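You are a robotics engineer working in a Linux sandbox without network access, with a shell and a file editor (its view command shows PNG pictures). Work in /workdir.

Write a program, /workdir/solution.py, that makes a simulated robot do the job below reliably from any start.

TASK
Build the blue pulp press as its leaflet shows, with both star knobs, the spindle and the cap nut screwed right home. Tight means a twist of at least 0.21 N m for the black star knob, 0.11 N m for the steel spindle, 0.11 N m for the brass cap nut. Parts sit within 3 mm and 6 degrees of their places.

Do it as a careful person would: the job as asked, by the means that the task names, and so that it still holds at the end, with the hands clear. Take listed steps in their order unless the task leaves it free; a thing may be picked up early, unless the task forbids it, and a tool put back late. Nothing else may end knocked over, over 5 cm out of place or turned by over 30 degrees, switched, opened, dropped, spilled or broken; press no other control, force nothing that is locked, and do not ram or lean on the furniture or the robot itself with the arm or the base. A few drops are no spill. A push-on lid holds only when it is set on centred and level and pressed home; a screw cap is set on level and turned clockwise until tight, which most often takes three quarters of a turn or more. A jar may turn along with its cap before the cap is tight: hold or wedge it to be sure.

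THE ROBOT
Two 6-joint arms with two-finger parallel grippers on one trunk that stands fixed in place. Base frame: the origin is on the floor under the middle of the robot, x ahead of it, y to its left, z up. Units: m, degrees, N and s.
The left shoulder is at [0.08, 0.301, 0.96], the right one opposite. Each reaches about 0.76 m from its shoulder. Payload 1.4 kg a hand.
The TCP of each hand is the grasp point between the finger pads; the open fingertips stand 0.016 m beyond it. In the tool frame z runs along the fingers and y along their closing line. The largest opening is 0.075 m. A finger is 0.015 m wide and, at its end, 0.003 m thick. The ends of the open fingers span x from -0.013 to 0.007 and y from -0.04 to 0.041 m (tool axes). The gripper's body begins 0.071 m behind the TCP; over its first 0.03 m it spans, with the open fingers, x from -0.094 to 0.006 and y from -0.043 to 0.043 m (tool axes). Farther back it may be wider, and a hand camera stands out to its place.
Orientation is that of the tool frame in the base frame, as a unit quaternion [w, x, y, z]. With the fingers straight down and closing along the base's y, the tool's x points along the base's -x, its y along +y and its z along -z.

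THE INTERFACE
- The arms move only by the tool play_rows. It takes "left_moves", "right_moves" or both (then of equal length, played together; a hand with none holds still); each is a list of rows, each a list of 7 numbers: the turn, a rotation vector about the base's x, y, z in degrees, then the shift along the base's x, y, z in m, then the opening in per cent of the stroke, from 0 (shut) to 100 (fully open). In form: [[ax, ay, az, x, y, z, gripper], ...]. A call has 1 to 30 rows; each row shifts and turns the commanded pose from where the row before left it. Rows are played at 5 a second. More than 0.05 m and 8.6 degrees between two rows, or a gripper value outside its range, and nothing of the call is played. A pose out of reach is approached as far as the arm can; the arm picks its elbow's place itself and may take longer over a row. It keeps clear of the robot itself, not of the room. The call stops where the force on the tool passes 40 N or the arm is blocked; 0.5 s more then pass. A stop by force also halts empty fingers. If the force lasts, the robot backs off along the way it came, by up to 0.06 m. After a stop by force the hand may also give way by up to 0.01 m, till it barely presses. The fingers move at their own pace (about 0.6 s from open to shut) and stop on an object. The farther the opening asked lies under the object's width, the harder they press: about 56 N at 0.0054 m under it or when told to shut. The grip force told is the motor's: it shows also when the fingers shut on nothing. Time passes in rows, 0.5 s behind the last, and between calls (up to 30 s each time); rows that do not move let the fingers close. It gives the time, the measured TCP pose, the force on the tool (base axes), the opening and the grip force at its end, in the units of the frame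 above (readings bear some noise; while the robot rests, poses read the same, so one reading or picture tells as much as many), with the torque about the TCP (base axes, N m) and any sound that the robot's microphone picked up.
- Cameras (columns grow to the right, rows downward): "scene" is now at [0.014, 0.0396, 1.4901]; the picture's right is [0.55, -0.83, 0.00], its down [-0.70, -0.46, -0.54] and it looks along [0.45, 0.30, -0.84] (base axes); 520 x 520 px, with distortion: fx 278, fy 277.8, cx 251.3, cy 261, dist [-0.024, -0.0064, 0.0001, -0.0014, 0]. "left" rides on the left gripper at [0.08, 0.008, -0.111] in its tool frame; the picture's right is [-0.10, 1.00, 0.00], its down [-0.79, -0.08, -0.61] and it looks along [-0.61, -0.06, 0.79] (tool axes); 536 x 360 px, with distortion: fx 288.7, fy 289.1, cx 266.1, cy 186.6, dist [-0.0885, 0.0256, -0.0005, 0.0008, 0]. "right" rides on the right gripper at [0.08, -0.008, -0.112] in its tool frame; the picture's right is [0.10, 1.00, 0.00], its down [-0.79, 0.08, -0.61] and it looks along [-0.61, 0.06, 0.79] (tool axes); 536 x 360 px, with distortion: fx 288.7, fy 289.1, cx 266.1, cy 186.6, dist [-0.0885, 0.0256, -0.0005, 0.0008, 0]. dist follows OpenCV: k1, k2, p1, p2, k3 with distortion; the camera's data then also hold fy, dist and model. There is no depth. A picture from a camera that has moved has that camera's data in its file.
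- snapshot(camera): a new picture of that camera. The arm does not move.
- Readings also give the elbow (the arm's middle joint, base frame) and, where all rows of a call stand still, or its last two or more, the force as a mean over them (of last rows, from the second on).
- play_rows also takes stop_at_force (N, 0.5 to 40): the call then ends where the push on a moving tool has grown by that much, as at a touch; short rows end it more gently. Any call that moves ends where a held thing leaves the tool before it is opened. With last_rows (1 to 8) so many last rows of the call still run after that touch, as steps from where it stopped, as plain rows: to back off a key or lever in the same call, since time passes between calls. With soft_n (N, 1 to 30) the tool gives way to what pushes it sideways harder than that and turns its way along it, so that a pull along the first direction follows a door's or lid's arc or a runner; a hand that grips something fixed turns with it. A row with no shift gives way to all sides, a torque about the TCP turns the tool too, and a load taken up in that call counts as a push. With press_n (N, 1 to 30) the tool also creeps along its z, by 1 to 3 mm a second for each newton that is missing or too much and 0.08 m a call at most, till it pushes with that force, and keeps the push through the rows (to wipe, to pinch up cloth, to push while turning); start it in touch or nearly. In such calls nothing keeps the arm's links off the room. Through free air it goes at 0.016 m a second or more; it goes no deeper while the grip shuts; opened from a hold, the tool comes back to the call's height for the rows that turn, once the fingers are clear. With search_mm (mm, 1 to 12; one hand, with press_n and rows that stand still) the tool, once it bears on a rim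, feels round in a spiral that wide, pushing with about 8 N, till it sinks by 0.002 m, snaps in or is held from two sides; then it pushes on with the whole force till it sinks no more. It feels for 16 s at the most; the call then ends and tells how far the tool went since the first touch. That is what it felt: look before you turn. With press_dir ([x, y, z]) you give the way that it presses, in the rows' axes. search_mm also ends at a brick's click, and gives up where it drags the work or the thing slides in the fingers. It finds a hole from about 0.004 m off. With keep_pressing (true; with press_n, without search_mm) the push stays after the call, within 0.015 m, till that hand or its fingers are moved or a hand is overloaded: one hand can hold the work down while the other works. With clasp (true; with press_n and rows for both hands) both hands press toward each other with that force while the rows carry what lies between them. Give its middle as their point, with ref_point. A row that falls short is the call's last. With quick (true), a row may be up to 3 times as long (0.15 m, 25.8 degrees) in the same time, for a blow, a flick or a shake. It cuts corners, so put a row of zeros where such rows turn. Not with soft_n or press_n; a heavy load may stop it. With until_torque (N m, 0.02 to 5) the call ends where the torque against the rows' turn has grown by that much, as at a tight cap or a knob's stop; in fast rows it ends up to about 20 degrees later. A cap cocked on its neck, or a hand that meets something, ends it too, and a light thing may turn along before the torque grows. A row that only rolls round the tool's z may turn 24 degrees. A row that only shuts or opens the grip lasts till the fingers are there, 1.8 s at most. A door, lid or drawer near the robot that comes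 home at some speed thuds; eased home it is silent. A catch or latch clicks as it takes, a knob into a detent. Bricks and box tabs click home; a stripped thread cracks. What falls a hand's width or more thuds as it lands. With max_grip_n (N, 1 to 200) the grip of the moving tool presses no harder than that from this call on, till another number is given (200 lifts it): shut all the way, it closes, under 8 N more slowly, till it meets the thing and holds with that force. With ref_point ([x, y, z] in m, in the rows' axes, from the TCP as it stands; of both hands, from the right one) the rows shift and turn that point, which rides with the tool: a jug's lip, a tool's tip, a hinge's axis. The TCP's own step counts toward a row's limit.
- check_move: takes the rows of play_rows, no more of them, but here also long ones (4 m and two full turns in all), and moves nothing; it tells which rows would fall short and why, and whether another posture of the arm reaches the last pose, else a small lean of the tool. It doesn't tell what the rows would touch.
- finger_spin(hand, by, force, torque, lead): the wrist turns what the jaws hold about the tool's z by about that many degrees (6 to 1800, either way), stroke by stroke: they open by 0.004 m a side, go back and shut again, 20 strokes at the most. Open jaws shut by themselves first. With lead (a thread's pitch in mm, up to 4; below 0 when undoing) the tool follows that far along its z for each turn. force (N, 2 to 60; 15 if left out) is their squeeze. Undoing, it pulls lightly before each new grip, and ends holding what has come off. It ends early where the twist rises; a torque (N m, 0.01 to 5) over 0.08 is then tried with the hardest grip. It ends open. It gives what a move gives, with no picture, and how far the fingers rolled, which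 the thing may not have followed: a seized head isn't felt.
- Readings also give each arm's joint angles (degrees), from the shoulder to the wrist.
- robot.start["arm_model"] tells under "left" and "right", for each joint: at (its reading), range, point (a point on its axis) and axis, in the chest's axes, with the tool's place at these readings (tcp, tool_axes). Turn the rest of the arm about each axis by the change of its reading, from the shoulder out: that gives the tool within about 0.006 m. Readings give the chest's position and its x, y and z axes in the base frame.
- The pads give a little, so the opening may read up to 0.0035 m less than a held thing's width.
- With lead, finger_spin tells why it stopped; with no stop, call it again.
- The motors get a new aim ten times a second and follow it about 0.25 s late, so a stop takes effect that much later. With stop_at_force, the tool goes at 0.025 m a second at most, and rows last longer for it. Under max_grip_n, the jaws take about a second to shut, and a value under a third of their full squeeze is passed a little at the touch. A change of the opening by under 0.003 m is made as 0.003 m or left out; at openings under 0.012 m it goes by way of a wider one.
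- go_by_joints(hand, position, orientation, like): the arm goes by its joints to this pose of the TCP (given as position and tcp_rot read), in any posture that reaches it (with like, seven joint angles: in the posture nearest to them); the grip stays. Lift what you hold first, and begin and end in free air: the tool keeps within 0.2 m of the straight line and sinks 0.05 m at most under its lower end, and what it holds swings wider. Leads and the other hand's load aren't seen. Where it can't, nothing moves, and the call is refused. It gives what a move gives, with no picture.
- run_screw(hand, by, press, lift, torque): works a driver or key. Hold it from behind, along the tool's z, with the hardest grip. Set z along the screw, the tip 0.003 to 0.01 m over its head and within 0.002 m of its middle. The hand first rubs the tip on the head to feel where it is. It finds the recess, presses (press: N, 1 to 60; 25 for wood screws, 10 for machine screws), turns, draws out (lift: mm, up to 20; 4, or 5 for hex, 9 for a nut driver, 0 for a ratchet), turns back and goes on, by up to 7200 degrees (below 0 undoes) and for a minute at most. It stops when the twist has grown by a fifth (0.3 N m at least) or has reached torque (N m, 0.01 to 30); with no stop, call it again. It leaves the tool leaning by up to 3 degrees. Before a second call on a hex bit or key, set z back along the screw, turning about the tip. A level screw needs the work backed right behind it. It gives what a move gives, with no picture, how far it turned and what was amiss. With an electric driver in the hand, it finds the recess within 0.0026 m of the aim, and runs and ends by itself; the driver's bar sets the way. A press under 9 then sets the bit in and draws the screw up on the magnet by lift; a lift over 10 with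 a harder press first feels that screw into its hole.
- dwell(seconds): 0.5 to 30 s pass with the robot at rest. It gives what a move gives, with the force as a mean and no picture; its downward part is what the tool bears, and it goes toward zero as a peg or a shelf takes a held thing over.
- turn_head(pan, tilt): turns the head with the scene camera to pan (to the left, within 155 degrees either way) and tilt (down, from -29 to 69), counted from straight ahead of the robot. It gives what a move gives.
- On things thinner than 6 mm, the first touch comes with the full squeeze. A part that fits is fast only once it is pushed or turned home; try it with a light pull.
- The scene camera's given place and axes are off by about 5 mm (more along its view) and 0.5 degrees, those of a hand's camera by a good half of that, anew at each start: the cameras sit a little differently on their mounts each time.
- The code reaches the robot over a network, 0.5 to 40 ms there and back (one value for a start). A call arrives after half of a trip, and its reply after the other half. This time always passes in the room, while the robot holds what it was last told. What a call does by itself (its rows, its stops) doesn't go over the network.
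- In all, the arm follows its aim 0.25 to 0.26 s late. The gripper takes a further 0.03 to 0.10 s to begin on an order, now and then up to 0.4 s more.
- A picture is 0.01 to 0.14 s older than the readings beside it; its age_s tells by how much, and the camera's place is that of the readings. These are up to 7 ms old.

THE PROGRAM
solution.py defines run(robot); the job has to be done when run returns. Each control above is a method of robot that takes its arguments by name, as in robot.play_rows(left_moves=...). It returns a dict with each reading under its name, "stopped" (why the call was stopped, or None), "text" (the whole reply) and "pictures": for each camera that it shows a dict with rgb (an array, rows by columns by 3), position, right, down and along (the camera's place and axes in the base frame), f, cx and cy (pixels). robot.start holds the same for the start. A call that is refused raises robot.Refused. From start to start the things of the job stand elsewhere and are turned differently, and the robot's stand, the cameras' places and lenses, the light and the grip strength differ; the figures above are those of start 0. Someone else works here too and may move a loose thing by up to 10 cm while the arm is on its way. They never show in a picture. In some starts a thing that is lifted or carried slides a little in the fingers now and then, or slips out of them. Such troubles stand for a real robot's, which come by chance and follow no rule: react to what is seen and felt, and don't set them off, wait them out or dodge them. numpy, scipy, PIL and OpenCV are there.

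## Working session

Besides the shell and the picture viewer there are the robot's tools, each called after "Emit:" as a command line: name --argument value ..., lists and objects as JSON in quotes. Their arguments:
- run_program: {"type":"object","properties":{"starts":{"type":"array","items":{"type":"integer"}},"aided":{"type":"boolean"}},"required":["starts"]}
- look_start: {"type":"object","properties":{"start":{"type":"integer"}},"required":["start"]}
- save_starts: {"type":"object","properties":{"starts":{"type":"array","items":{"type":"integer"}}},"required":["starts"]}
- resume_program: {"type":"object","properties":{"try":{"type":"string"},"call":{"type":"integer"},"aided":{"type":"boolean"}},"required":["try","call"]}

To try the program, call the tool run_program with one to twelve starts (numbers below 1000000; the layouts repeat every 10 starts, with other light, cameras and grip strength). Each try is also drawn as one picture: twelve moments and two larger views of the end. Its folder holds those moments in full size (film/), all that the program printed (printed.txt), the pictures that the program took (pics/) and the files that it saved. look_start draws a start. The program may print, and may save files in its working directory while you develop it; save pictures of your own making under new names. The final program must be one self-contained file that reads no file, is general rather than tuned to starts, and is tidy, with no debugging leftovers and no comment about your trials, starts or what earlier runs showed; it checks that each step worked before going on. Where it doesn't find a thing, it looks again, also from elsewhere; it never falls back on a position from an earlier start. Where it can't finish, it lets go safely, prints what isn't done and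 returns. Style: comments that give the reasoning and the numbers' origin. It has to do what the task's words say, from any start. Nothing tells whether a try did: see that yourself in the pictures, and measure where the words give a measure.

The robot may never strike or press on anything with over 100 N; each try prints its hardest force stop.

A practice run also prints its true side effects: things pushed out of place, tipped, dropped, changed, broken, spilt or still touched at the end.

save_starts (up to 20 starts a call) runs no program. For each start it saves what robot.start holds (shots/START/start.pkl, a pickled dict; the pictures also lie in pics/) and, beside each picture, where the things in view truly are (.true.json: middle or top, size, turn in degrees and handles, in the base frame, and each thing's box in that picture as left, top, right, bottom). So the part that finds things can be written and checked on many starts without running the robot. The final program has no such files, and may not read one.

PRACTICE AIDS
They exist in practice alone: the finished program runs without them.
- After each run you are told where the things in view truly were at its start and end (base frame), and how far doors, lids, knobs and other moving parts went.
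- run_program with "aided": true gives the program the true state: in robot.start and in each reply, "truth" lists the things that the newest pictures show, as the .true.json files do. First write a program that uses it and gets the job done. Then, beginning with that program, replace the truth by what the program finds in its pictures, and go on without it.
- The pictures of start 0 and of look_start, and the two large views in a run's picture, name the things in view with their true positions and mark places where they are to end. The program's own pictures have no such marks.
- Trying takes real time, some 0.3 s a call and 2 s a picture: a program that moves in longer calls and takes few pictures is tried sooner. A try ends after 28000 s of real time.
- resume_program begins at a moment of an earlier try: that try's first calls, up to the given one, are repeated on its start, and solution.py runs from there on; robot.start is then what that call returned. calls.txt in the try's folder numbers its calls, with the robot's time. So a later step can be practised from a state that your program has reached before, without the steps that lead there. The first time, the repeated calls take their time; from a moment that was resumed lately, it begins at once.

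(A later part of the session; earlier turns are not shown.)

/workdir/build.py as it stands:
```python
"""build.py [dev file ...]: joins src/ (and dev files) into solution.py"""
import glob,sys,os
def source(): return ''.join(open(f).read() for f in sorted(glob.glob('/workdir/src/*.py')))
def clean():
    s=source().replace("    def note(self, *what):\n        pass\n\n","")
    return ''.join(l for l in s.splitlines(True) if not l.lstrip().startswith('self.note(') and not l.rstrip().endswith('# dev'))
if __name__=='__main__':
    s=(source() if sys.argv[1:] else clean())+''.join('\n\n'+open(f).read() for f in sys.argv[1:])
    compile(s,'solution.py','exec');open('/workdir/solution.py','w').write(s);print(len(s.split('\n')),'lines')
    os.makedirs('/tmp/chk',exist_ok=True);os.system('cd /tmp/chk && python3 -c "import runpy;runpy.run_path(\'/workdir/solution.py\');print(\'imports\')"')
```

```bash
cd /workdir && python3 build.py && awk 'length>100{print FILENAME": "FNR}' solution.py; grep -n "note\|dev\b" solution.py | head; sed -n 1,440p solution.py
```

```text
imports
2848 lines
"""Builds the blue pulp press in the order of its leaflet.

Lengths are in m and angles in degrees, but shapes are drawn up in mm. A pose is a
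4 x 4 matrix; most functions also take whole stacks of them.
"""
import collections
import contextlib
import copy
import functools
import itertools
from typing import NamedTuple

import cv2
import numpy as np
from scipy.optimize import least_squares
from scipy.sparse.csgraph import dijkstra
from scipy.spatial import ConvexHull, cKDTree
from scipy.spatial.distance import cdist
from scipy.spatial.transform import Rotation

MM = 0.001


# ---------------------------------------------------------------------------- poses

def shift(x=0.0, y=0.0, z=0.0):
    x, y, z = np.broadcast_arrays(x, y, z)
    T = np.tile(np.eye(4), x.shape + (1, 1))
    T[..., :3, 3] = np.stack([x, y, z], -1)
    return T


def turn(axis, degrees):
    a = np.radians(degrees)
    i, j = {"x": (1, 2), "y": (2, 0), "z": (0, 1)}[axis]
    T = np.tile(np.eye(4), np.shape(a) + (1, 1))
    T[..., i, i] = T[..., j, j] = np.cos(a)
    T[..., j, i], T[..., i, j] = np.sin(a), -np.sin(a)
    return T


def pose(R, p):
    T = shift(*np.moveaxis(np.asarray(p, float), -1, 0))
    T[..., :3, :3] = R
    return T


def inverse(T):
    R = np.swapaxes(T[..., :3, :3], -1, -2)
    return pose(R, -(R @ T[..., :3, 3:])[..., 0])


def squared(T):
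    """T with its axes at right angles again; rounding errors would grow with each update."""
    U, _, V = np.linalg.svd(T[:3, :3])
    return pose(U @ V, T[:3, 3])


def carried(T, points):
    """Points of the frame T, in the frame that T is given in."""
    moved = np.asarray(points) @ np.swapaxes(T[..., :3, :3], -1, -2)
    return moved + (T[..., :3, 3] if np.ndim(points) == 1 else T[..., None, :3, 3])


def nudged(T, twist):
    """T turned about its own origin (twist[:3]) and shifted (twist[3:]), in outer axes."""
    R = Rotation.from_rotvec(twist[..., :3], degrees=True).as_matrix()
    return pose(R @ T[..., :3, :3], T[..., :3, 3] + twist[..., 3:])


def gap(A, B):
    """The twist that takes pose A to pose B."""
    R = B[..., :3, :3] @ np.swapaxes(A[..., :3, :3], -1, -2)
    return np.concatenate([Rotation.from_matrix(R).as_rotvec(degrees=True),
                           B[..., :3, 3] - A[..., :3, 3]], -1)


def norm(v):
    return np.sqrt(np.sum(np.square(v), -1))


def unit(v):
    return v / (norm(v)[..., None] + 1e-12)


def bearing(v):
    return np.degrees(np.arctan2(v[..., 1], v[..., 0]))


def wrapped(angle, period=360):
    return (angle + period / 2) % period - period / 2


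def lean(T):
    """Angle between a pose's z and the vertical."""
    return np.degrees(np.arccos(np.clip(T[..., 2, 2], -1, 1)))


def grid(*axes):
    return [a.ravel() for a in np.meshgrid(*axes, indexing="ij")]


class Frame:
    """A pose that may ride on another: a part on the press or in a hand, a hand's camera."""

    def __init__(self, local, parent=None):
        self.local, self.parent = local, parent

    @property
    def T(self):
        return self.local if self.parent is None else self.parent.T @ self.local

    @T.setter
    def T(self, T):
        self.local = squared(T if self.parent is None else inverse(self.parent.T) @ T)

    def attach(self, parent):
        T, self.parent = self.T, parent
        self.T = T

    def chain(self):
        return [self] + (self.parent.chain() if self.parent else [])


# --------------------------------------------------------------------------- solids
# One description of each thing serves for its edges in a picture, for what it hides
# and for the room that the arms have to leave it.

EDGE_STEP = 2 * MM      # about 3 px in a hand's close view: samples are near independent


def steps(length, least=2):
    """Evenly spread fractions along an edge."""
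    n = max(least, int(length / EDGE_STEP))
    return (np.arange(n)[:, None] + 0.5) / n


class Tube:
    """A cylinder or cone about z. `seen` lists the edges worth matching: the rims at its
    bottom and top, the bore's rims over and under, and the sides."""

    def __init__(self, z0, z1, r, bore=0, top=None, at=np.eye(4), seen="btous"):
        self.z0, self.z1, self.r0, self.bore = z0 * MM, z1 * MM, r * MM, bore * MM
        self.r1 = self.r0 if top is None else top * MM
        self.at, self.seen = at, seen

    def radius(self, z):
        return self.r0 + (self.r1 - self.r0) * (z - self.z0) / (self.z1 - self.z0)

    @staticmethod
    def ring(r, z):
        a = 2 * np.pi * steps(2 * np.pi * r, 12)
        c, s = np.cos(a), np.sin(a)
        return np.c_[r * c, r * s, z + 0 * a], np.c_[-s, c, 0 * a]

    def rims(self):
        for key, r, z in (("b", self.r0, self.z0), ("t", self.r1, self.z1),
                          ("o", self.bore, self.z1), ("u", self.bore, self.z0)):
            if key in self.seen and r > 0:
                yield self.ring(r, z)

    def skin(self):
        heights = np.linspace(self.z0, self.z1, 2 + int((self.z1 - self.z0) / (15 * MM)))
        return np.concatenate([self.ring(self.radius(z), z)[0][::4] for z in heights])

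    def sides(self, eye):
        r, d = self.radius(eye[2]), norm(eye[:2])
        if "s" in self.seen and abs(r) < d:
            for a in np.arctan2(eye[1], eye[0]) + np.array([-1, 1]) * np.arccos(r / d):
                u = np.array([np.cos(a), np.sin(a)])
                yield segment(np.r_[self.r0 * u, self.z0], np.r_[self.r1 * u, self.z1])

    def blocks(self, P, D, slack):
        """Whether the segments from P to P + D run through it, deeper than `slack`."""
        dz = np.where(np.abs(D[:, 2]) < 1e-9, 1e-9, D[:, 2])
        ends = (np.array([[self.z0 + slack], [self.z1 - slack]]) - P[:, 2]) / dz
        t0, t1 = np.maximum(ends.min(0), 0), np.minimum(ends.max(0), 1)
        p, d = P[:, :2], D[:, :2]
        nearest = np.clip(-(p * d).sum(1) / ((d * d).sum(1) + 1e-15), t0, t1)
        t = np.stack([t0, nearest, t1])
        r = norm(p + d * t[..., None])
        inside = (r < self.radius(P[:, 2] + t * dz) - slack).any(0)
        return (t1 > t0) & inside & (r.max(0) > (self.bore + slack if self.bore else -1))

    def distance(self, P):
        r, z = norm(P[:, :2]), P[:, 2]
        aside = r - self.radius(np.clip(z, self.z0, self.z1))
        return outside(np.maximum(aside, self.bore - r) if self.bore else aside,
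                       np.maximum(z - self.z1, self.z0 - z))


class Hull:
    """The convex body round some points, with no edges to match."""

    def __init__(self, corners, at=np.eye(4)):
        self.corners, self.at = np.array(corners) * MM, at
        self.planes = np.unique(ConvexHull(self.corners).equations.round(9), axis=0)

    def rims(self):
        return ()

    def sides(self, eye):
        return ()

    def skin(self):
        return self.corners

    def blocks(self, P, D, slack):
        rate = D @ self.planes[:, :3].T
        rate[np.abs(rate) < 1e-9] = 1e-9
        t = -(P @ self.planes[:, :3].T + self.planes[:, 3] + slack) / rate
        return np.where(rate < 0, t, 0).max(1) < np.where(rate > 0, t, 1).min(1).clip(None, 1)

    def distance(self, P):
        return (P @ self.planes[:, :3].T + self.planes[:, 3]).max(1)


class Prism(Hull):
    """A convex outline drawn up along z."""

    def __init__(self, z0, z1, outline, at=np.eye(4), seen="bts"):
        super().__init__([(x, y, z) for z in (z0, z1) for x, y in outline], at)
        self.loops, self.seen = self.corners.reshape(2, -1, 3), seen

    def rims(self):
        for key, loop in zip("bt", self.loops):
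            if key in self.seen:
                sides = np.roll(loop, -1, 0) - loop
                run = np.r_[0, np.cumsum(norm(sides))]
                along = steps(run[-1])[:, 0] * run[-1]
                i = np.searchsorted(run, along) - 1
                yield loop[i] + unit(sides[i]) * (along - run[i])[:, None], unit(sides[i])

    def sides(self, eye):
        if "s" in self.seen:
            low, high = self.loops
            a = wrapped(bearing(low - eye) - bearing(low.mean(0) - eye))
            for i in (a.argmin(), a.argmax()):
                yield segment(low[i], high[i])

    def skin(self):
        return np.concatenate([self.corners] + [P[::5] for P, _ in self.rims()])


class Outline(Hull):
    """A line of edges that hides nothing."""

    def __init__(self, corners, at=np.eye(4)):
        self.corners, self.at = np.array(corners) * MM, at

    def rims(self):
        return [segment(a, b) for a, b in zip(self.corners, self.corners[1:])]

    def blocks(self, P, D, slack):
        return np.zeros(len(P), bool)

    def distance(self, P):
        return np.ones(len(P))


def segment(a, b):
    t = steps(norm(b - a))
    return a + t * (b - a), np.tile(unit(b - a), (len(t), 1))


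def outside(a, b):
    """Distance from a body, given the distances across it and along it."""
    return np.where((a > 0) & (b > 0), np.hypot(a, b), np.maximum(a, b))


def rounded(centres, r):
    """Outline round circles of radius r whose centres are listed anticlockwise."""
    c = np.array(centres, float)
    facing = bearing(np.roll(c, -1, 0) - c) - 90
    points = []
    for centre, start, end in zip(c, np.roll(facing, 1), facing):
        a = np.radians(start + np.linspace(0, (end - start) % 360, 5))
        points += list(centre + r * np.c_[np.cos(a), np.sin(a)])
    return points


def box(x0, x1, y0, y1, r=0):
    corners = [(x1 - r, y0 + r), (x1 - r, y1 - r), (x0 + r, y1 - r), (x0 + r, y0 + r)]
    return rounded(corners, r) if r else corners


def at(x=0, y=0, z=0):
    return shift(x * MM, y * MM, z * MM)


class Shape:
    """Solids that make up one rigid thing."""

    def __init__(self, *solids):
        self.solids = [(s, inverse(s.at)) for s in solids]
        self.skin = np.concatenate([carried(s.at, s.skin()) for s in solids])
        self.centre = (self.skin.min(0) + self.skin.max(0)) / 2
        self.radius = norm(self.skin - self.centre).max()
        self.rims = [(np.zeros((0, 3)),) * 2]
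        for s in solids:
            middle = s.skin().mean(0)[2]
            for P, tangent in s.rims():
                # Where a rim only runs through a neighbouring solid there is no edge.
                probe = carried(s.at, P + [0, 0, MM] * np.sign(middle - P[:, 2:]))
                open_ = np.ones(len(P), bool)
                for other, back in self.solids:
                    if other is not s:
                        open_ &= other.distance(carried(back, probe)) > -0.1 * MM
                self.rims.append((carried(s.at, P[open_]), tangent[open_] @ s.at[:3, :3].T))

    def edges(self, eye):
        """Points on its edges as seen from `eye`, and the edges' directions there."""
        found = self.rims + [(carried(s.at, P), tangent @ s.at[:3, :3].T)
                             for s, back in self.solids
                             for P, tangent in s.sides(carried(back, eye))]
        return [np.concatenate(a) for a in zip(*found)]

    def hides(self, P, eye):
        hidden = np.zeros(len(P), bool)
        near = np.flatnonzero(passing(P, eye, self.centre[None])[:, 0] < self.radius + MM)
        for s, back in self.solids if len(near) else ():
            Q = carried(back, P[near])
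            hidden[near] |= s.blocks(Q, carried(back, eye) - Q, 0.3 * MM)
        return hidden

    def distance(self, P):
        return np.min([s.distance(carried(back, P)) for s, back in self.solids], 0)


def passing(P, eye, centres):
    """How near the lines of sight from `eye` to the points P pass the centres."""
    D, C = P - eye, centres - eye
    along, length = D @ C.T, (D * D).sum(1)[:, None] + 1e-12
    t = np.clip(along / length, 0, 1)
    return np.sqrt(np.maximum((C * C).sum(1) - 2 * t * along + t * t * length, 0))


class Thing(Frame):
    def __init__(self, name, shape, T, parent=None):
        super().__init__(T, parent)
        self.name, self.shape = name, shape

    def hides(self, P, eye):
        back = inverse(self.T)
        return self.shape.hides(carried(back, P), carried(back, eye))


# ------------------------------------------------------------------------ the press
# Sizes in mm, measured in close pictures of the parts. Each part's origin is the middle
# of its underside as it sits in the press. The base's x runs through both rods and its
# tongue points along -y.

RODS = (-75, 75)
ROD_TOP = 176
CUP_RING = -82.4

SHAPES = {
    "base": Shape(
        Prism(0, 11.5, box(-97.7, 97.7, -53.7, 53.7, 18), seen="bt"),
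        Prism(0, 11.5, box(-30.8, 30.8, -112.7, 0, 18), seen="bt"),
        Tube(11.5, 16.8, 24.5, 22.4, at=at(y=CUP_RING), seen="o"),
        Tube(11.5, 46, 39.2, top=30.3, seen="bs"),
        Tube(46, 52.5, 48.4, seen=""),
        Tube(46, 61, 51.7, 48.2, seen="btos"),
        *[Tube(11.5, 62, 15.4, top=11.9, at=at(x)) for x in RODS],
        *[Tube(62, ROD_TOP, 4, at=at(x), seen="ts") for x in RODS]),
    "cup": Shape(Tube(1.4, 32.4, 20, 19.9, top=23, seen="btos"), Tube(0, 2, 19, seen="")),
    "dish": Shape(
        Tube(0, 21.6, 46, 43, seen="btos"), Tube(0, 4, 43, seen="t"), Tube(4, 13, 3, seen="s"),
        Tube(45, 74.8, 6.8, 3.2, at=at(z=7.7) @ turn("x", 90), seen="tos"),
        *[Prism(4, 12, box(35, 43, -4, 4), at=turn("z", a), seen="")
          for a in (45, 135, 225, 315)]),
    "disc": Shape(Tube(0, 14, 29, 4.1)),
    "basket": Shape(Tube(0, 60, 34, 31)),
    "ram": Shape(Tube(0, 8, 30), Tube(8, 60, 10.6)),
    "pillar": Shape(Tube(0, 80, 10, 5.3)),
    "yoke": Shape(
        Prism(0, 18, box(-66, -10, -10, 10), seen="bt"),
        Prism(0, 18, box(10, 66, -10, 10), seen="bt"),
        Tube(0, 18, 17.9, 8, seen="bts"), Tube(18, 22, 13, 9, seen="btos"),
        *[Tube(0, 18, 14.9, 4.5, at=at(x)) for x in RODS]),
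    "knob": Shape(
        Prism(7, 21, rounded([(10.8 * np.sin(a), -10.8 * np.cos(a))
                              for a in np.radians(range(0, 360, 72))], 5.7)),
        Tube(0, 7, 9, seen="bs"), Tube(20.5, 21, 4, seen="t")),
    "spindle": Shape(
        Tube(0, 2, 4.8, top=6.4, seen="b"), Tube(2, 36.2, 6.5, seen="s"), Tube(36.2, 51.6, 14.2),
        Tube(51.6, 74.4, 4.9, seen="ts"), Tube(74.4, 86, 2.8, seen="ts")),
    "wheel": Shape(Tube(0.5, 7.5, 40, 31), Tube(0, 23.7, 13.1, 5.4, seen="tos")),
    "nut": Shape(Tube(0, 12, 12.5, 3.1, seen="btus"), Tube(12, 15.8, 11.1, top=9, seen="s"),
                 Tube(15.8, 19.6, 9, top=3, seen="s")),
    "holder": Shape(
        Prism(0, 7.5, box(-26, 26, -75, 75, 6), seen="bt"),
        Tube(7.5, 47, 14, 8, at=at(y=52), seen="btos"),
        *[Tube(7.5, 30, 3.5, at=at(y=y), seen="") for y in (-4, -54)]),
    "leaflet": Shape(
        Prism(-8, 0, box(-213, 213, -5, 320), at=at(z=6) @ turn("x", 56), seen=""),
        Outline([(-213, 100, 0), (-213, 0, 0), (213, 0, 0), (213, 100, 0)],
                at=at(z=6) @ turn("x", 52))),
}


class Part(NamedTuple):
    """How a part is held and where it goes; lengths in mm."""
    pinch: float        # height at which the fingers take it
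    width: float        # its width there
    squeeze: float      # N
    weight: float       # N, from its size and material
    host: str           # the part that guides it to its place
    seats: list         # that place, in the host's frame
    entry: float        # height over the seat at which the host begins to guide it
    play: float         # how far off centre it still goes in
    turns: int = 0      # how many turned positions look and fit alike; 0 for a round part
    thread: float = 0   # height over the seat at which it stops sliding and must be turned
    pitch: float = 0
    tight: float = 0    # N m, as the task asks


# In the order of the leaflet.
PARTS = {
    "cup": Part(24, 45, 12, 0.2, "base", [at(y=CUP_RING, z=11.5)], 5.3, 2),
    "dish": Part(16, 6, 40, 0.8, "base", [at(z=52.5)], 8.5, 2, turns=1),
    "disc": Part(12.5, 58, 25, 0.3, "dish", [at(z=4)], 9, 1),
    "basket": Part(48, 68, 25, 0.8, "dish", [at(z=4)], 14, 1),
    "ram": Part(54, 21, 30, 0.3, "basket", [at(z=14)], 46, 1),
    "pillar": Part(60, 20, 30, 0.5, "base", [at(x, z=62) for x in RODS], ROD_TOP - 62, 1.3),
    "yoke": Part(15, 36, 40, 0.8, "base", [at(z=142)], ROD_TOP - 142, 0.8, turns=2),
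    "knob": Part(15.5, 32, 20, 0.2, "base", [at(x, z=160) for x in RODS], ROD_TOP - 160, 1,
                 thread=7.5, pitch=1.25, tight=0.21),
    "spindle": Part(46, 29, 30, 0.8, "yoke", [at(z=-10.2)], 32.2, 1,
                    thread=11.4, pitch=2, tight=0.11),
    "wheel": Part(21, 26, 30, 0.4, "spindle", [at(z=52)], 34, 1),
    "nut": Part(14, 25, 20, 0.3, "spindle", [at(z=76)], 10, 1, thread=6, pitch=1, tight=0.11),
}


# ----------------------------------------------------------------------- the arms' build
# From robot.start["arm_model"]. Of the seven joints that are read, the third never moves;
# the other six are: swing, shoulder, elbow, and the wrist's pitch, yaw and roll.
# `side` is 1 for the left arm and -1 for the right, its mirror image.
```

```bash
cd /workdir && rm -rf old/src_030 && cp -r src old/src_030 && cp solution.py old/solution_030.py
```

```text
(no output)
```

Emit:
run_program --starts '[150,151,152,153,154,155,156,157,158,159]' --aided false

```text
start 150: the program ran to its end; ended at 2455 s after 1364 calls; force stops 0; side effects: none; picture: runs/030_start150/film.png
truly, at the start (base frame, m): steel juice dish middle [0.208, 0.415, 0.751], turned -49.0 degrees; white drain disc middle [0.268, 0.284, 0.747], turned -45.0 degrees; steel press basket middle [0.422, 0.522, 0.77], turned -129.0 degrees; wooden ram middle [0.294, 0.58, 0.77], turned 126.0 degrees; steel pillar middle [0.435, 0.216, 0.78], turned 61.0 degrees; steel pillar middle [0.475, 0.473, 0.78], turned -34.0 degrees; blue yoke middle [0.39, 0.174, 0.751], turned 125.0 degrees; red hand wheel middle [0.521, 0.064, 0.752], turned -29.0 degrees; black star knob middle [0.639, 0.194, 0.75], turned 64.0 degrees; black star knob middle [0.547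, 0.185, 0.75], turned -79.0 degrees; steel spindle middle [0.571, 0.36, 0.755], turned 88.0 degrees; brass cap nut middle [0.647, 0.305, 0.75], turned 17.0 degrees; blue press base middle [0.389, 0.361, 0.828], turned -45.0 degrees; wooden parts holder middle [0.52, 0.265, 0.763], turned -45.0 degrees; yellow bottle middle [0.102, 0.611, 0.78], turned -44.0 degrees; orange bottle middle [0.051, 0.56, 0.78], turned -58.0 degrees
truly, at the end (base frame, m): white drip cup middle [0.351, 0.324, 0.768], turned 56.0 degrees; steel juice dish middle [0.399, 0.372, 0.803], turned -45.0 degrees; steel press basket middle [0.409, 0.381, 0.826], turned -144.0 degrees; wooden ram middle [0.409, 0.381, 0.84], turned 105.0 degrees; steel pillar middle [0.462, 0.329, 0.842], turned 77.0 degrees; steel pillar middle [0.358, 0.435, 0.842], turned 4.0 degrees; blue yoke middle [0.41, 0.382, 0.893], turned 135.0 degrees; red hand wheel middle [0.41, 0.382, 0.936], turned 23.0 degrees; black star knob middle [0.463, 0.329, 0.91], turned 14.0 degrees; black star knob middle [0.357, 0.435, 0.91], turned -119.0 degrees; steel spindle middle [0.41, 0.382, 0.915], turned -150.0 degrees; brass cap nut middle [0.41, 0.382, 0.958], turned 8.0 degrees
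The knob is not where it was; trying again
The press is built.

start 151: the program ran to its end; ended at 2138 s after 1145 calls; force stops 0; side effects: none; picture: runs/030_start151/film.png
truly, at the start (base frame, m): white drip cup middle [0.524, 0.176, 0.756], turned -126.0 degrees; steel juice dish middle [0.348, 0.139, 0.751], turned -38.0 degrees; white drain disc middle [0.341, -0.029, 0.747], turned -80.0 degrees; steel press basket middle [0.488, 0.05, 0.77], turned -118.0 degrees; wooden ram middle [0.61, 0.119, 0.77], turned 91.0 degrees; steel pillar middle [0.632, -0.111, 0.78], turned 50.0 degrees; blue yoke middle [0.32, -0.203, 0.751], turned 100.0 degrees; red hand wheel middle [0.376, -0.469, 0.752], turned -169.0 degrees; black star knob middle [0.388, -0.346, 0.75], turned -22.0 degrees; steel spindle middle [0.615, -0.276, 0.755], turned 53.0 degrees; brass cap nut middle [0.52, -0.344, 0.75], turned -54.0 degrees; green bottle middle [0.346, 0.324, 0.78], turned -110.0 degrees; purple bottle middle [0.418, 0.324, 0.78], turned -96.0 degrees; orange bottle middle [0.382, 0.26, 0.78], turned -103.0 degrees; brown carton back bottom flap middle [0.364, 0.48, 0.751], turned to 0.0 degrees (shut 90.0, open 0.0); yellow bottle middle [0.454, 0.26, 0.78], turned -89.0 degrees
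truly, at the end (base frame, m): white drip cup middle [0.427, -0.12, 0.768], turned -163.0 degrees; steel juice dish middle [0.495, -0.12, 0.803], turned -91.0 degrees; steel press basket middle [0.509, -0.12, 0.826], turned -80.0 degrees; wooden ram middle [0.51, -0.119, 0.84], turned 47.0 degrees; steel pillar middle [0.511, -0.045, 0.842], turned 20.0 degrees; steel pillar middle [0.51, -0.195, 0.842], turned -2.0 degrees; blue yoke middle [0.373, -0.194, 0.758], turned 106.0 degrees; red hand wheel middle [0.376, -0.469, 0.752], turned -169.0 degrees; black star knob middle [0.388, -0.346, 0.75], turned -22.0 degrees; black star knob middle [0.617, -0.459, 0.75], turned -128.0 degrees; steel spindle middle [0.615, -0.276, 0.755], turned 53.0 degrees; brass cap nut middle [0.52, -0.344, 0.75], turned -54.0 degrees; green bottle middle [0.346, 0.324, 0.78], turned -110.0 degrees; orange bottle middle [0.382, 0.26, 0.78], turned -103.0 degrees; purple bottle middle [0.418, 0.324, 0.78], turned -96.0 degrees; yellow bottle middle [0.454, 0.26, 0.78], turned -89.0 degrees
truly, parts that move: brown carton back bottom flap turns from 90 (shut) to 0 (open) degrees: 0 at the start, 0 to 0 on the way, 0 at the end
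The right arm stopped in row 6 (right hand): the held thing left the tool; the commanded pose is now the measured one; trying again
The yoke is nowhere to be seen; trying again
The yoke is nowhere to be seen; trying again
The yoke is nowhere to be seen; trying again
The yoke is nowhere to be seen; trying again
The yoke is nowhere to be seen; trying again
The yoke is nowhere to be seen; trying again
The yoke is nowhere to be seen; trying again
The yoke is nowhere to be seen; trying again
The yoke is nowhere to be seen; trying again
The yoke is nowhere to be seen; trying again
The yoke is nowhere to be seen; trying again
Gave up: the yoke is nowhere to be seen
Not done: yoke, knob, knob, spindle, wheel, nut

start 152: the program ran to its end; ended at 3003 s after 1615 calls; force stops 0; side effects: none; picture: runs/030_start152/film.png
truly, at the start (base frame, m): steel juice dish middle [0.408, 0.15, 0.751], turned -176.0 degrees; white drain disc middle [0.369, -0.002, 0.747], turned 88.0 degrees; steel press basket middle [0.513, 0.135, 0.77], turned -82.0 degrees; wooden ram middle [0.627, 0.131, 0.77], turned 153.0 degrees; steel pillar middle [0.533, -0.422, 0.78], turned -94.0 degrees; steel pillar middle [0.614, -0.318, 0.78], turned -168.0 degrees; blue yoke middle [0.395, -0.187, 0.751], turned -83.0 degrees; red hand wheel middle [0.423, -0.383, 0.752], turned 37.0 degrees; black star knob middle [0.476, -0.293, 0.75], turned 96.0 degrees; black star knob middle [0.537, -0.294, 0.75], turned -72.0 degrees; steel spindle middle [0.74, -0.087, 0.754], turned 140.0 degrees; brass cap nut middle [0.61, -0.364, 0.75], turned 51.0 degrees; orange bottle middle [0.432, 0.31, 0.78], turned -103.0 degrees; green bottle middle [0.396, 0.374, 0.78], turned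 -110.0 degrees; yellow bottle middle [0.504, 0.31, 0.78], turned -89.0 degrees; blue press base middle [0.531, -0.07, 0.828], turned -90.0 degrees
truly, at the end (base frame, m): white drip cup middle [0.478, -0.07, 0.768], turned 61.0 degrees; steel juice dish middle [0.546, -0.069, 0.803], turned -91.0 degrees; steel press basket middle [0.56, -0.068, 0.826], turned -134.0 degrees; wooden ram middle [0.56, -0.067, 0.84], turned 147.0 degrees; steel pillar middle [0.559, -0.144, 0.842], turned -24.0 degrees; steel pillar middle [0.559, 0.005, 0.842], turned -107.0 degrees; blue yoke middle [0.56, -0.07, 0.893], turned -91.0 degrees; red hand wheel middle [0.559, -0.07, 0.936], turned 130.0 degrees; black star knob middle [0.56, 0.005, 0.91], turned 118.0 degrees; black star knob middle [0.56, -0.145, 0.91], turned 3.0 degrees; steel spindle middle [0.56, -0.07, 0.915], turned 62.0 degrees; brass cap nut middle [0.56, -0.07, 0.958], turned 102.0 degrees; green bottle middle [0.396, 0.374, 0.78], turned -110.0 degrees; orange bottle middle [0.432, 0.31, 0.78], turned -103.0 degrees
There is less room round the spindle than it seemed; trying again
The pillar sits askew; trying again
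The fingers don't get round the spindle; trying again
The press is built.

start 153: the program ran to its end; ended at 2595 s after 1352 calls; force stops 0; side effects: none; picture: runs/030_start153/film.png
truly, at the start (base frame, m): white drip cup middle [0.509, 0.188, 0.756], turned -80.0 degrees; steel juice dish middle [0.394, 0.116, 0.751], turned -161.0 degrees; white drain disc middle [0.34, -0.103, 0.747], turned -6.0 degrees; steel press basket middle [0.524, 0.086, 0.77], turned -90.0 degrees; wooden ram middle [0.626, 0.243, 0.77], turned -139.0 degrees; steel pillar middle [0.349, -0.176, 0.78], turned -95.0 degrees; steel pillar middle [0.61, -0.304, 0.78], turned 170.0 degrees; blue yoke middle [0.353, -0.386, 0.751], turned -87.0 degrees; red hand wheel middle [0.661, -0.38, 0.752], turned -15.0 degrees; black star knob middle [0.412, -0.342, 0.75], turned -84.0 degrees; black star knob middle [0.497, -0.388, 0.75], turned -163.0 degrees; steel spindle middle [0.522, -0.238, 0.762], turned 27.0 degrees; brass cap nut middle [0.48, -0.458, 0.75], turned -127.0 degrees; green bottle middle [0.346, 0.374, 0.78], turned -110.0 degrees; orange bottle middle [0.382, 0.31, 0.78], turned -103.0 degrees; purple bottle middle [0.418, 0.374, 0.78], turned -96.0 degrees
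truly, at the end (base frame, m): white drip cup middle [0.428, -0.069, 0.768], turned -81.0 degrees; steel juice dish middle [0.495, -0.069, 0.803], turned -90.0 degrees; steel press basket middle [0.511, -0.07, 0.826], turned -31.0 degrees; wooden ram middle [0.51, -0.069, 0.84], turned 159.0 degrees; steel pillar middle [0.51, 0.005, 0.842], turned -43.0 degrees; steel pillar middle [0.509, -0.145, 0.842], turned -176.0 degrees; blue yoke middle [0.51, -0.07, 0.893], turned 90.0 degrees; red hand wheel middle [0.509, -0.07, 0.936], turned 10.0 degrees; black star knob middle [0.51, 0.005, 0.91], turned 8.0 degrees; black star knob middle [0.51, -0.145, 0.91], turned -52.0 degrees; steel spindle middle [0.51, -0.07, 0.915], turned 113.0 degrees; brass cap nut middle [0.51, -0.07, 0.958], turned -21.0 degrees; green bottle middle [0.346, 0.374, 0.78], turned -110.0 degrees; orange bottle middle [0.382, 0.31, 0.78], turned -103.0 degrees; purple bottle middle [0.418, 0.374, 0.78], turned -96.0 degrees; yellow bottle middle [0.454, 0.31, 0.78], turned -89.0 degrees
The fingers don't get round the knob; trying again
The press is built.

start 154: the program ran to its end; ended at 2495 s after 1366 calls; force stops 0; side effects: none; picture: runs/030_start154/film.png
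truly, at the start (base frame, m): white drip cup middle [0.674, 0.211, 0.756], turned 176.0 degrees; steel juice dish middle [0.354, 0.253, 0.751], turned -7.0 degrees; white drain disc middle [0.393, 0.135, 0.747], turned -108.0 degrees; steel press basket middle [0.499, 0.167, 0.77], turned -115.0 degrees; wooden ram middle [0.623, 0.124, 0.77], turned -59.0 degrees; steel pillar middle [0.375, -0.267, 0.78], turned -172.0 degrees; steel pillar middle [0.54, -0.283, 0.78], turned 89.0 degrees; blue yoke middle [0.353, -0.122, 0.751], turned -93.0 degrees; red hand wheel middle [0.378, -0.354, 0.752], turned 112.0 degrees; black star knob middle [0.467, -0.241, 0.75], turned -179.0 degrees; black star knob middle [0.573, -0.385, 0.75], turned -144.0 degrees; steel spindle middle [0.628, -0.234, 0.755], turned 86.0 degrees; brass cap nut middle [0.634, -0.331, 0.75], turned -14.0 degrees; green bottle middle [0.346, 0.424, 0.78], turned -110.0 degrees; orange bottle middle [0.382, 0.36, 0.78], turned -103.0 degrees; purple bottle middle [0.418, 0.424, 0.78], turned -96.0 degrees
truly, at the end (base frame, m): white drip cup middle [0.427, -0.019, 0.768], turned -175.0 degrees; steel juice dish middle [0.495, -0.02, 0.803], turned -90.0 degrees; steel press basket middle [0.509, -0.019, 0.826], turned -84.0 degrees; wooden ram middle [0.51, -0.02, 0.84], turned -74.0 degrees; steel pillar middle [0.51, 0.054, 0.842], turned -97.0 degrees; steel pillar middle [0.51, -0.095, 0.842], turned 149.0 degrees; blue yoke middle [0.51, -0.019, 0.893], turned -90.0 degrees; red hand wheel middle [0.51, -0.019, 0.936], turned -155.0 degrees; black star knob middle [0.51, 0.055, 0.91], turned 163.0 degrees; black star knob middle [0.51, -0.095, 0.91], turned -58.0 degrees; steel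 spindle middle [0.51, -0.019, 0.915], turned -83.0 degrees; brass cap nut middle [0.51, -0.019, 0.958], turned 40.0 degrees; green bottle middle [0.346, 0.424, 0.78], turned -110.0 degrees; orange bottle middle [0.382, 0.36, 0.78], turned -103.0 degrees; purple bottle middle [0.418, 0.424, 0.78], turned -96.0 degrees; yellow bottle middle [0.454, 0.36, 0.78], turned -89.0 degrees
The spindle is not where it was; trying again
The press is built.

start 155: the program ran to its end; ended at 716 s after 432 calls; force stops 0; side effects: none; picture: runs/030_start155/film.png
truly, at the start (base frame, m): white drip cup middle [0.451, 0.283, 0.756], turned 4.0 degrees; steel juice dish middle [0.402, 0.171, 0.751], turned 62.0 degrees; white drain disc middle [0.33, 0.027, 0.747], turned -89.0 degrees; steel press basket middle [0.582, 0.152, 0.77], turned -3.0 degrees; wooden ram middle [0.608, 0.273, 0.77], turned -44.0 degrees; steel pillar middle [0.402, -0.148, 0.78], turned -43.0 degrees; steel pillar middle [0.627, -0.054, 0.78], turned -95.0 degrees; blue yoke middle [0.335, -0.122, 0.751], turned -83.0 degrees; red hand wheel middle [0.369, -0.343, 0.752], turned -61.0 degrees; black star knob middle [0.458, -0.258, 0.75], turned 3.0 degrees; black star knob middle [0.53, -0.29, 0.75], turned 30.0 degrees; steel spindle middle [0.63, -0.213, 0.755], turned -85.0 degrees; brass cap nut middle [0.538, -0.375, 0.75], turned 37.0 degrees; green bottle middle [0.346, 0.424, 0.78], turned -110.0 degrees; orange bottle middle [0.382, 0.36, 0.78], turned -103.0 degrees; purple bottle middle [0.418, 0.424, 0.78], turned -96.0 degrees
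truly, at the end (base frame, m): white drip cup middle [0.429, -0.021, 0.768], turned -49.0 degrees; steel juice dish middle [0.496, -0.021, 0.803], turned -91.0 degrees; steel press basket middle [0.509, -0.02, 0.826], turned 23.0 degrees; wooden ram middle [0.509, -0.021, 0.84], turned -97.0 degrees; steel pillar middle [0.402, -0.148, 0.78], turned -43.0 degrees; steel pillar middle [0.644, -0.088, 0.75], turned -146.0 degrees; blue yoke middle [0.335, -0.122, 0.751], turned -83.0 degrees; red hand wheel middle [0.369, -0.343, 0.752], turned -61.0 degrees; black star knob middle [0.458, -0.258, 0.75], turned 3.0 degrees; black star knob middle [0.53, -0.29, 0.75], turned 30.0 degrees; steel spindle middle [0.63, -0.213, 0.755], turned -85.0 degrees; brass cap nut middle [0.538, -0.375, 0.75], turned 37.0 degrees; orange bottle middle [0.382, 0.36, 0.78], turned -103.0 degrees; green bottle middle [0.346, 0.424, 0.78], turned -110.0 degrees; purple bottle middle [0.418, 0.424, 0.78], turned -96.0 degrees; yellow bottle middle [0.454, 0.36, 0.78], turned -89.0 degrees
There is less room round the dish than it seemed; trying again
The right arm stopped in row 6 (right hand): the held thing left the tool; the commanded pose is now the measured one; trying again
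No clear way for the right arm; trying again
No clear way for the right arm; trying again
No clear way for the right arm; trying again
No clear way for the right arm; trying again
No clear way for the right arm; trying again
No clear way for the right arm; trying again
No clear way for the right arm; trying again
No clear way for the right arm; trying again
No clear way for the right arm; trying again
No clear way for the right arm; trying again
No clear way for the right arm; trying again
Gave up: the pillar could not be fitted
Not done: pillar, pillar, yoke, knob, knob, spindle, wheel, nut

start 156: the program ran to its end; ended at 2489 s after 1269 calls; force stops 0; side effects: none; picture: runs/030_start156/film.png
truly, at the start (base frame, m): white drip cup middle [0.401, 0.273, 0.756], turned -165.0 degrees; steel juice dish middle [0.397, 0.395, 0.751], turned 168.0 degrees; white drain disc middle [0.327, 0.187, 0.747], turned -89.0 degrees; steel press basket middle [0.511, 0.287, 0.77], turned -93.0 degrees; wooden ram middle [0.535, 0.427, 0.77], turned -176.0 degrees; steel pillar middle [0.647, 0.128, 0.78], turned -80.0 degrees; steel pillar middle [0.346, -0.144, 0.78], turned -25.0 degrees; blue yoke middle [0.346, 0.008, 0.751], turned -92.0 degrees; red hand wheel middle [0.6, -0.221, 0.752], turned -80.0 degrees; black star knob middle [0.403, -0.233, 0.75], turned 136.0 degrees; black star knob middle [0.566, -0.134, 0.75], turned -120.0 degrees; steel spindle middle [0.635, -0.06, 0.755], turned 172.0 degrees; brass cap nut middle [0.642, -0.129, 0.75], turned 169.0 degrees; blue press base middle [0.481, 0.13, 0.828], turned -90.0 degrees; wooden parts holder middle [0.463, -0.041, 0.763], turned -81.0 degrees; orange bottle middle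 [0.382, 0.51, 0.78], turned -103.0 degrees
truly, at the end (base frame, m): white drip cup middle [0.428, 0.13, 0.768], turned -103.0 degrees; steel juice dish middle [0.495, 0.13, 0.803], turned -89.0 degrees; steel press basket middle [0.51, 0.131, 0.826], turned -107.0 degrees; wooden ram middle [0.511, 0.13, 0.84], turned 131.0 degrees; steel pillar middle [0.51, 0.205, 0.842], turned -73.0 degrees; steel pillar middle [0.51, 0.055, 0.842], turned 28.0 degrees; blue yoke middle [0.51, 0.131, 0.893], turned -90.0 degrees; red hand wheel middle [0.6, -0.221, 0.752], turned -80.0 degrees; black star knob middle [0.51, 0.055, 0.91], turned -129.0 degrees; black star knob middle [0.51, 0.205, 0.91], turned -155.0 degrees; steel spindle middle [0.651, -0.063, 0.755], turned -8.0 degrees; brass cap nut middle [0.642, -0.129, 0.75], turned 169.0 degrees
The knob is not where it was; trying again
The fingers missed the spindle; trying again
The spindle is not where it was; trying again
The spindle is not where it was; trying again
The spindle is not where it was; trying again
The spindle is not where it was; trying again
The spindle is not where it was; trying again
The spindle is not where it was; trying again
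The spindle is not where it was; trying again
The spindle is not where it was; trying again
The spindle is not where it was; trying again
The spindle is not where it was; trying again
The spindle is not where it was; trying again
Gave up: the spindle could not be fitted
Not done: spindle, wheel, nut

start 157: the program ran to its end; ended at 1785 s after 750 calls; force stops 0; side effects: none; picture: runs/030_start157/film.png
truly, at the start (base frame, m): steel juice dish middle [0.338, 0.242, 0.751], turned -132.0 degrees; white drain disc middle [0.345, 0.086, 0.747], turned -115.0 degrees; steel press basket middle [0.476, 0.185, 0.77], turned -167.0 degrees; wooden ram middle [0.512, 0.308, 0.77], turned 81.0 degrees; steel pillar middle [0.503, -0.17, 0.78], turned 39.0 degrees; steel pillar middle [0.597, 0.052, 0.78], turned -100.0 degrees; blue yoke middle [0.329, -0.063, 0.751], turned -91.0 degrees; red hand wheel middle [0.364, -0.28, 0.752], turned -97.0 degrees; black star knob middle [0.468, -0.343, 0.75], turned -132.0 degrees; black star knob middle [0.488, -0.278, 0.75], turned -18.0 degrees; steel spindle middle [0.608, -0.123, 0.755], turned -104.0 degrees; brass cap nut middle [0.485, -0.216, 0.75], turned 117.0 degrees; blue press base middle [0.481, 0.03, 0.828], turned -90.0 degrees; wooden parts holder middle [0.505, -0.13, 0.763], turned -90.0 degrees; orange bottle middle [0.382, 0.41, 0.78], turned -103.0 degrees
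truly, at the end (base frame, m): white drip cup middle [0.7, 0.217, 0.756], turned 132.0 degrees; steel juice dish middle [0.338, 0.242, 0.751], turned -132.0 degrees; white drain disc middle [0.345, 0.086, 0.747], turned -115.0 degrees; steel press basket middle [0.476, 0.185, 0.77], turned -167.0 degrees; wooden ram middle [0.512, 0.308, 0.77], turned 81.0 degrees; steel pillar middle [0.503, -0.17, 0.78], turned 39.0 degrees; steel pillar middle [0.597, 0.052, 0.78], turned -100.0 degrees; blue yoke middle [0.329, -0.063, 0.751], turned -91.0 degrees; red hand wheel middle [0.364, -0.28, 0.752], turned -97.0 degrees; black star knob middle [0.468, -0.343, 0.75], turned -132.0 degrees; black star knob middle [0.488, -0.278, 0.75], turned -18.0 degrees; steel spindle middle [0.608, -0.123, 0.755], turned -104.0 degrees; brass cap nut middle [0.485, -0.216, 0.75], turned 117.0 degrees; orange bottle middle [0.382, 0.41, 0.78], turned -103.0 degrees; green bottle middle [0.346, 0.474, 0.78], turned -110.0 degrees; yellow bottle middle [0.454, 0.41, 0.78], turned -89.0 degrees
The cup is not where it was; trying again
The cup is not where it was; trying again
The cup is not where it was; trying again
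The cup is nowhere to be seen; trying again
The cup is nowhere to be seen; trying again
The cup is nowhere to be seen; trying again
The cup is nowhere to be seen; trying again
The cup is nowhere to be seen; trying again
The cup is nowhere to be seen; trying again
The cup is nowhere to be seen; trying again
The cup is not where it was; trying again
The cup is nowhere to be seen; trying again
Gave up: the cup could not be fitted
Not done: cup, dish, disc, basket, ram, pillar, pillar, yoke, knob, knob, spindle, wheel, nut

start 158: the program ran to its end; ended at 3909 s after 3002 calls; force stops 0; side effects: none; picture: runs/030_start158/film.png
truly, at the start (base frame, m): white drip cup middle [0.582, 0.022, 0.756], turned 13.0 degrees; steel juice dish middle [0.399, 0.115, 0.751], turned 80.0 degrees; white drain disc middle [0.388, 0.001, 0.747], turned -82.0 degrees; steel press basket middle [0.538, 0.128, 0.77], turned 45.0 degrees; wooden ram middle [0.691, 0.187, 0.77], turned -34.0 degrees; steel pillar middle [0.418, -0.176, 0.78], turned -103.0 degrees; steel pillar middle [0.355, -0.125, 0.78], turned 2.0 degrees; blue yoke middle [0.358, -0.315, 0.751], turned 83.0 degrees; red hand wheel middle [0.464, -0.47, 0.752], turned -127.0 degrees; black star knob middle [0.483, -0.368, 0.75], turned -20.0 degrees; black star knob middle [0.447, -0.289, 0.75], turned 84.0 degrees; steel spindle middle [0.661, -0.271, 0.755], turned -5.0 degrees; green bottle middle [0.396, 0.324, 0.78], turned -110.0 degrees; brown carton back bottom flap middle [0.414, 0.48, 0.751], turned to 0.0 degrees (shut 90.0, open 0.0); purple bottle middle [0.468, 0.324, 0.78], turned -96.0 degrees; orange bottle middle [0.432, 0.26, 0.78], turned -103.0 degrees
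truly, at the end (base frame, m): white drip cup middle [0.477, -0.116, 0.768], turned 18.0 degrees; steel juice dish middle [0.544, -0.111, 0.803], turned -83.0 degrees; steel press basket middle [0.558, -0.11, 0.826], turned -9.0 degrees; wooden ram middle [0.558, -0.111, 0.84], turned -71.0 degrees; steel pillar middle [0.566, -0.183, 0.842], turned -89.0 degrees; steel pillar middle [0.551, -0.034, 0.842], turned 54.0 degrees; blue yoke middle [0.381, 0.06, 0.751], turned 151.0 degrees; red hand wheel middle [0.464, -0.47, 0.752], turned -127.0 degrees; black star knob middle [0.483, -0.368, 0.75], turned -20.0 degrees; black star knob middle [0.447, -0.289, 0.75], turned 84.0 degrees; steel spindle middle [0.547, -0.405, 0.754], turned -179.0 degrees; brass cap nut middle [0.62, -0.405, 0.75], turned -128.0 degrees; green bottle middle [0.396, 0.324, 0.78], turned -110.0 degrees; orange bottle middle [0.432, 0.26, 0.78], turned -103.0 degrees; purple bottle middle [0.468, 0.324, 0.78], turned -96.0 degrees
truly, parts that move: brown carton back bottom flap turns from 90 (shut) to 0 (open) degrees: 0 at the start, 0 to 0 on the way, 0 at the end
The pillar won't go in; trying again
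The yoke won't go in; trying again
The yoke won't go in; trying again
The yoke won't go in; trying again
The yoke won't go in; trying again
The yoke won't go in; trying again
The yoke won't go in; trying again
The yoke won't go in; trying again
The yoke won't go in; trying again
The yoke won't go in; trying again
The yoke won't go in; trying again
The yoke won't go in; trying again
The yoke won't go in; trying again
Gave up: the yoke could not be fitted
Not done: yoke, knob, knob, spindle, wheel, nut

start 159: the program ran to its end; ended at 2740 s after 1424 calls; force stops 0; side effects: none; picture: runs/030_start159/film.png
truly, at the start (base frame, m): white drip cup middle [0.505, 0.437, 0.756], turned -136.0 degrees; steel juice dish middle [0.265, 0.357, 0.751], turned -67.0 degrees; white drain disc middle [0.307, 0.243, 0.747], turned -42.0 degrees; steel press basket middle [0.378, 0.435, 0.77], turned -45.0 degrees; wooden ram middle [0.34, 0.568, 0.77], turned -36.0 degrees; steel pillar middle [0.444, 0.048, 0.78], turned 75.0 degrees; steel pillar middle [0.328, 0.172, 0.78], turned -39.0 degrees; blue yoke middle [0.443, 0.13, 0.751], turned -41.0 degrees; red hand wheel middle [0.783, 0.227, 0.752], turned -94.0 degrees; black star knob middle [0.688, 0.064, 0.75], turned 40.0 degrees; black star knob middle [0.658, 0.298, 0.75], turned -43.0 degrees; steel spindle middle [0.551, 0.193, 0.754], turned -105.0 degrees; brass cap nut middle [0.617, 0.108, 0.75], turned -79.0 degrees; blue press base middle [0.46, 0.29, 0.828], turned -45.0 degrees; purple bottle middle [0.102, 0.56, 0.78], turned -51.0 degrees; green bottle middle [0.051, 0.509, 0.78], turned -65.0 degrees
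truly, at the end (base frame, m): white drip cup middle [0.423, 0.254, 0.768], turned -38.0 degrees; steel juice dish middle [0.471, 0.301, 0.803], turned -41.0 degrees; steel press basket middle [0.48, 0.311, 0.826], turned -54.0 degrees; wooden ram middle [0.48, 0.312, 0.84], turned -59.0 degrees; steel pillar middle [0.534, 0.258, 0.842], turned 121.0 degrees; steel pillar middle [0.428, 0.364, 0.842], turned -18.0 degrees; blue yoke middle [0.481, 0.311, 0.893], turned -45.0 degrees; red hand wheel middle [0.481, 0.312, 0.936], turned -113.0 degrees; black star knob middle [0.534, 0.258, 0.91], turned 8.0 degrees; black star knob middle [0.428, 0.364, 0.91], turned -61.0 degrees; steel spindle middle [0.481, 0.311, 0.915], turned 104.0 degrees; brass cap nut middle [0.481, 0.311, 0.958], turned -56.0 degrees; orange bottle middle [0.122, 0.489, 0.78], turned -58.0 degrees
The left arm stopped in row 9 (left hand): the held thing left the tool; the commanded pose is now the measured one; trying again
The press is built.
```

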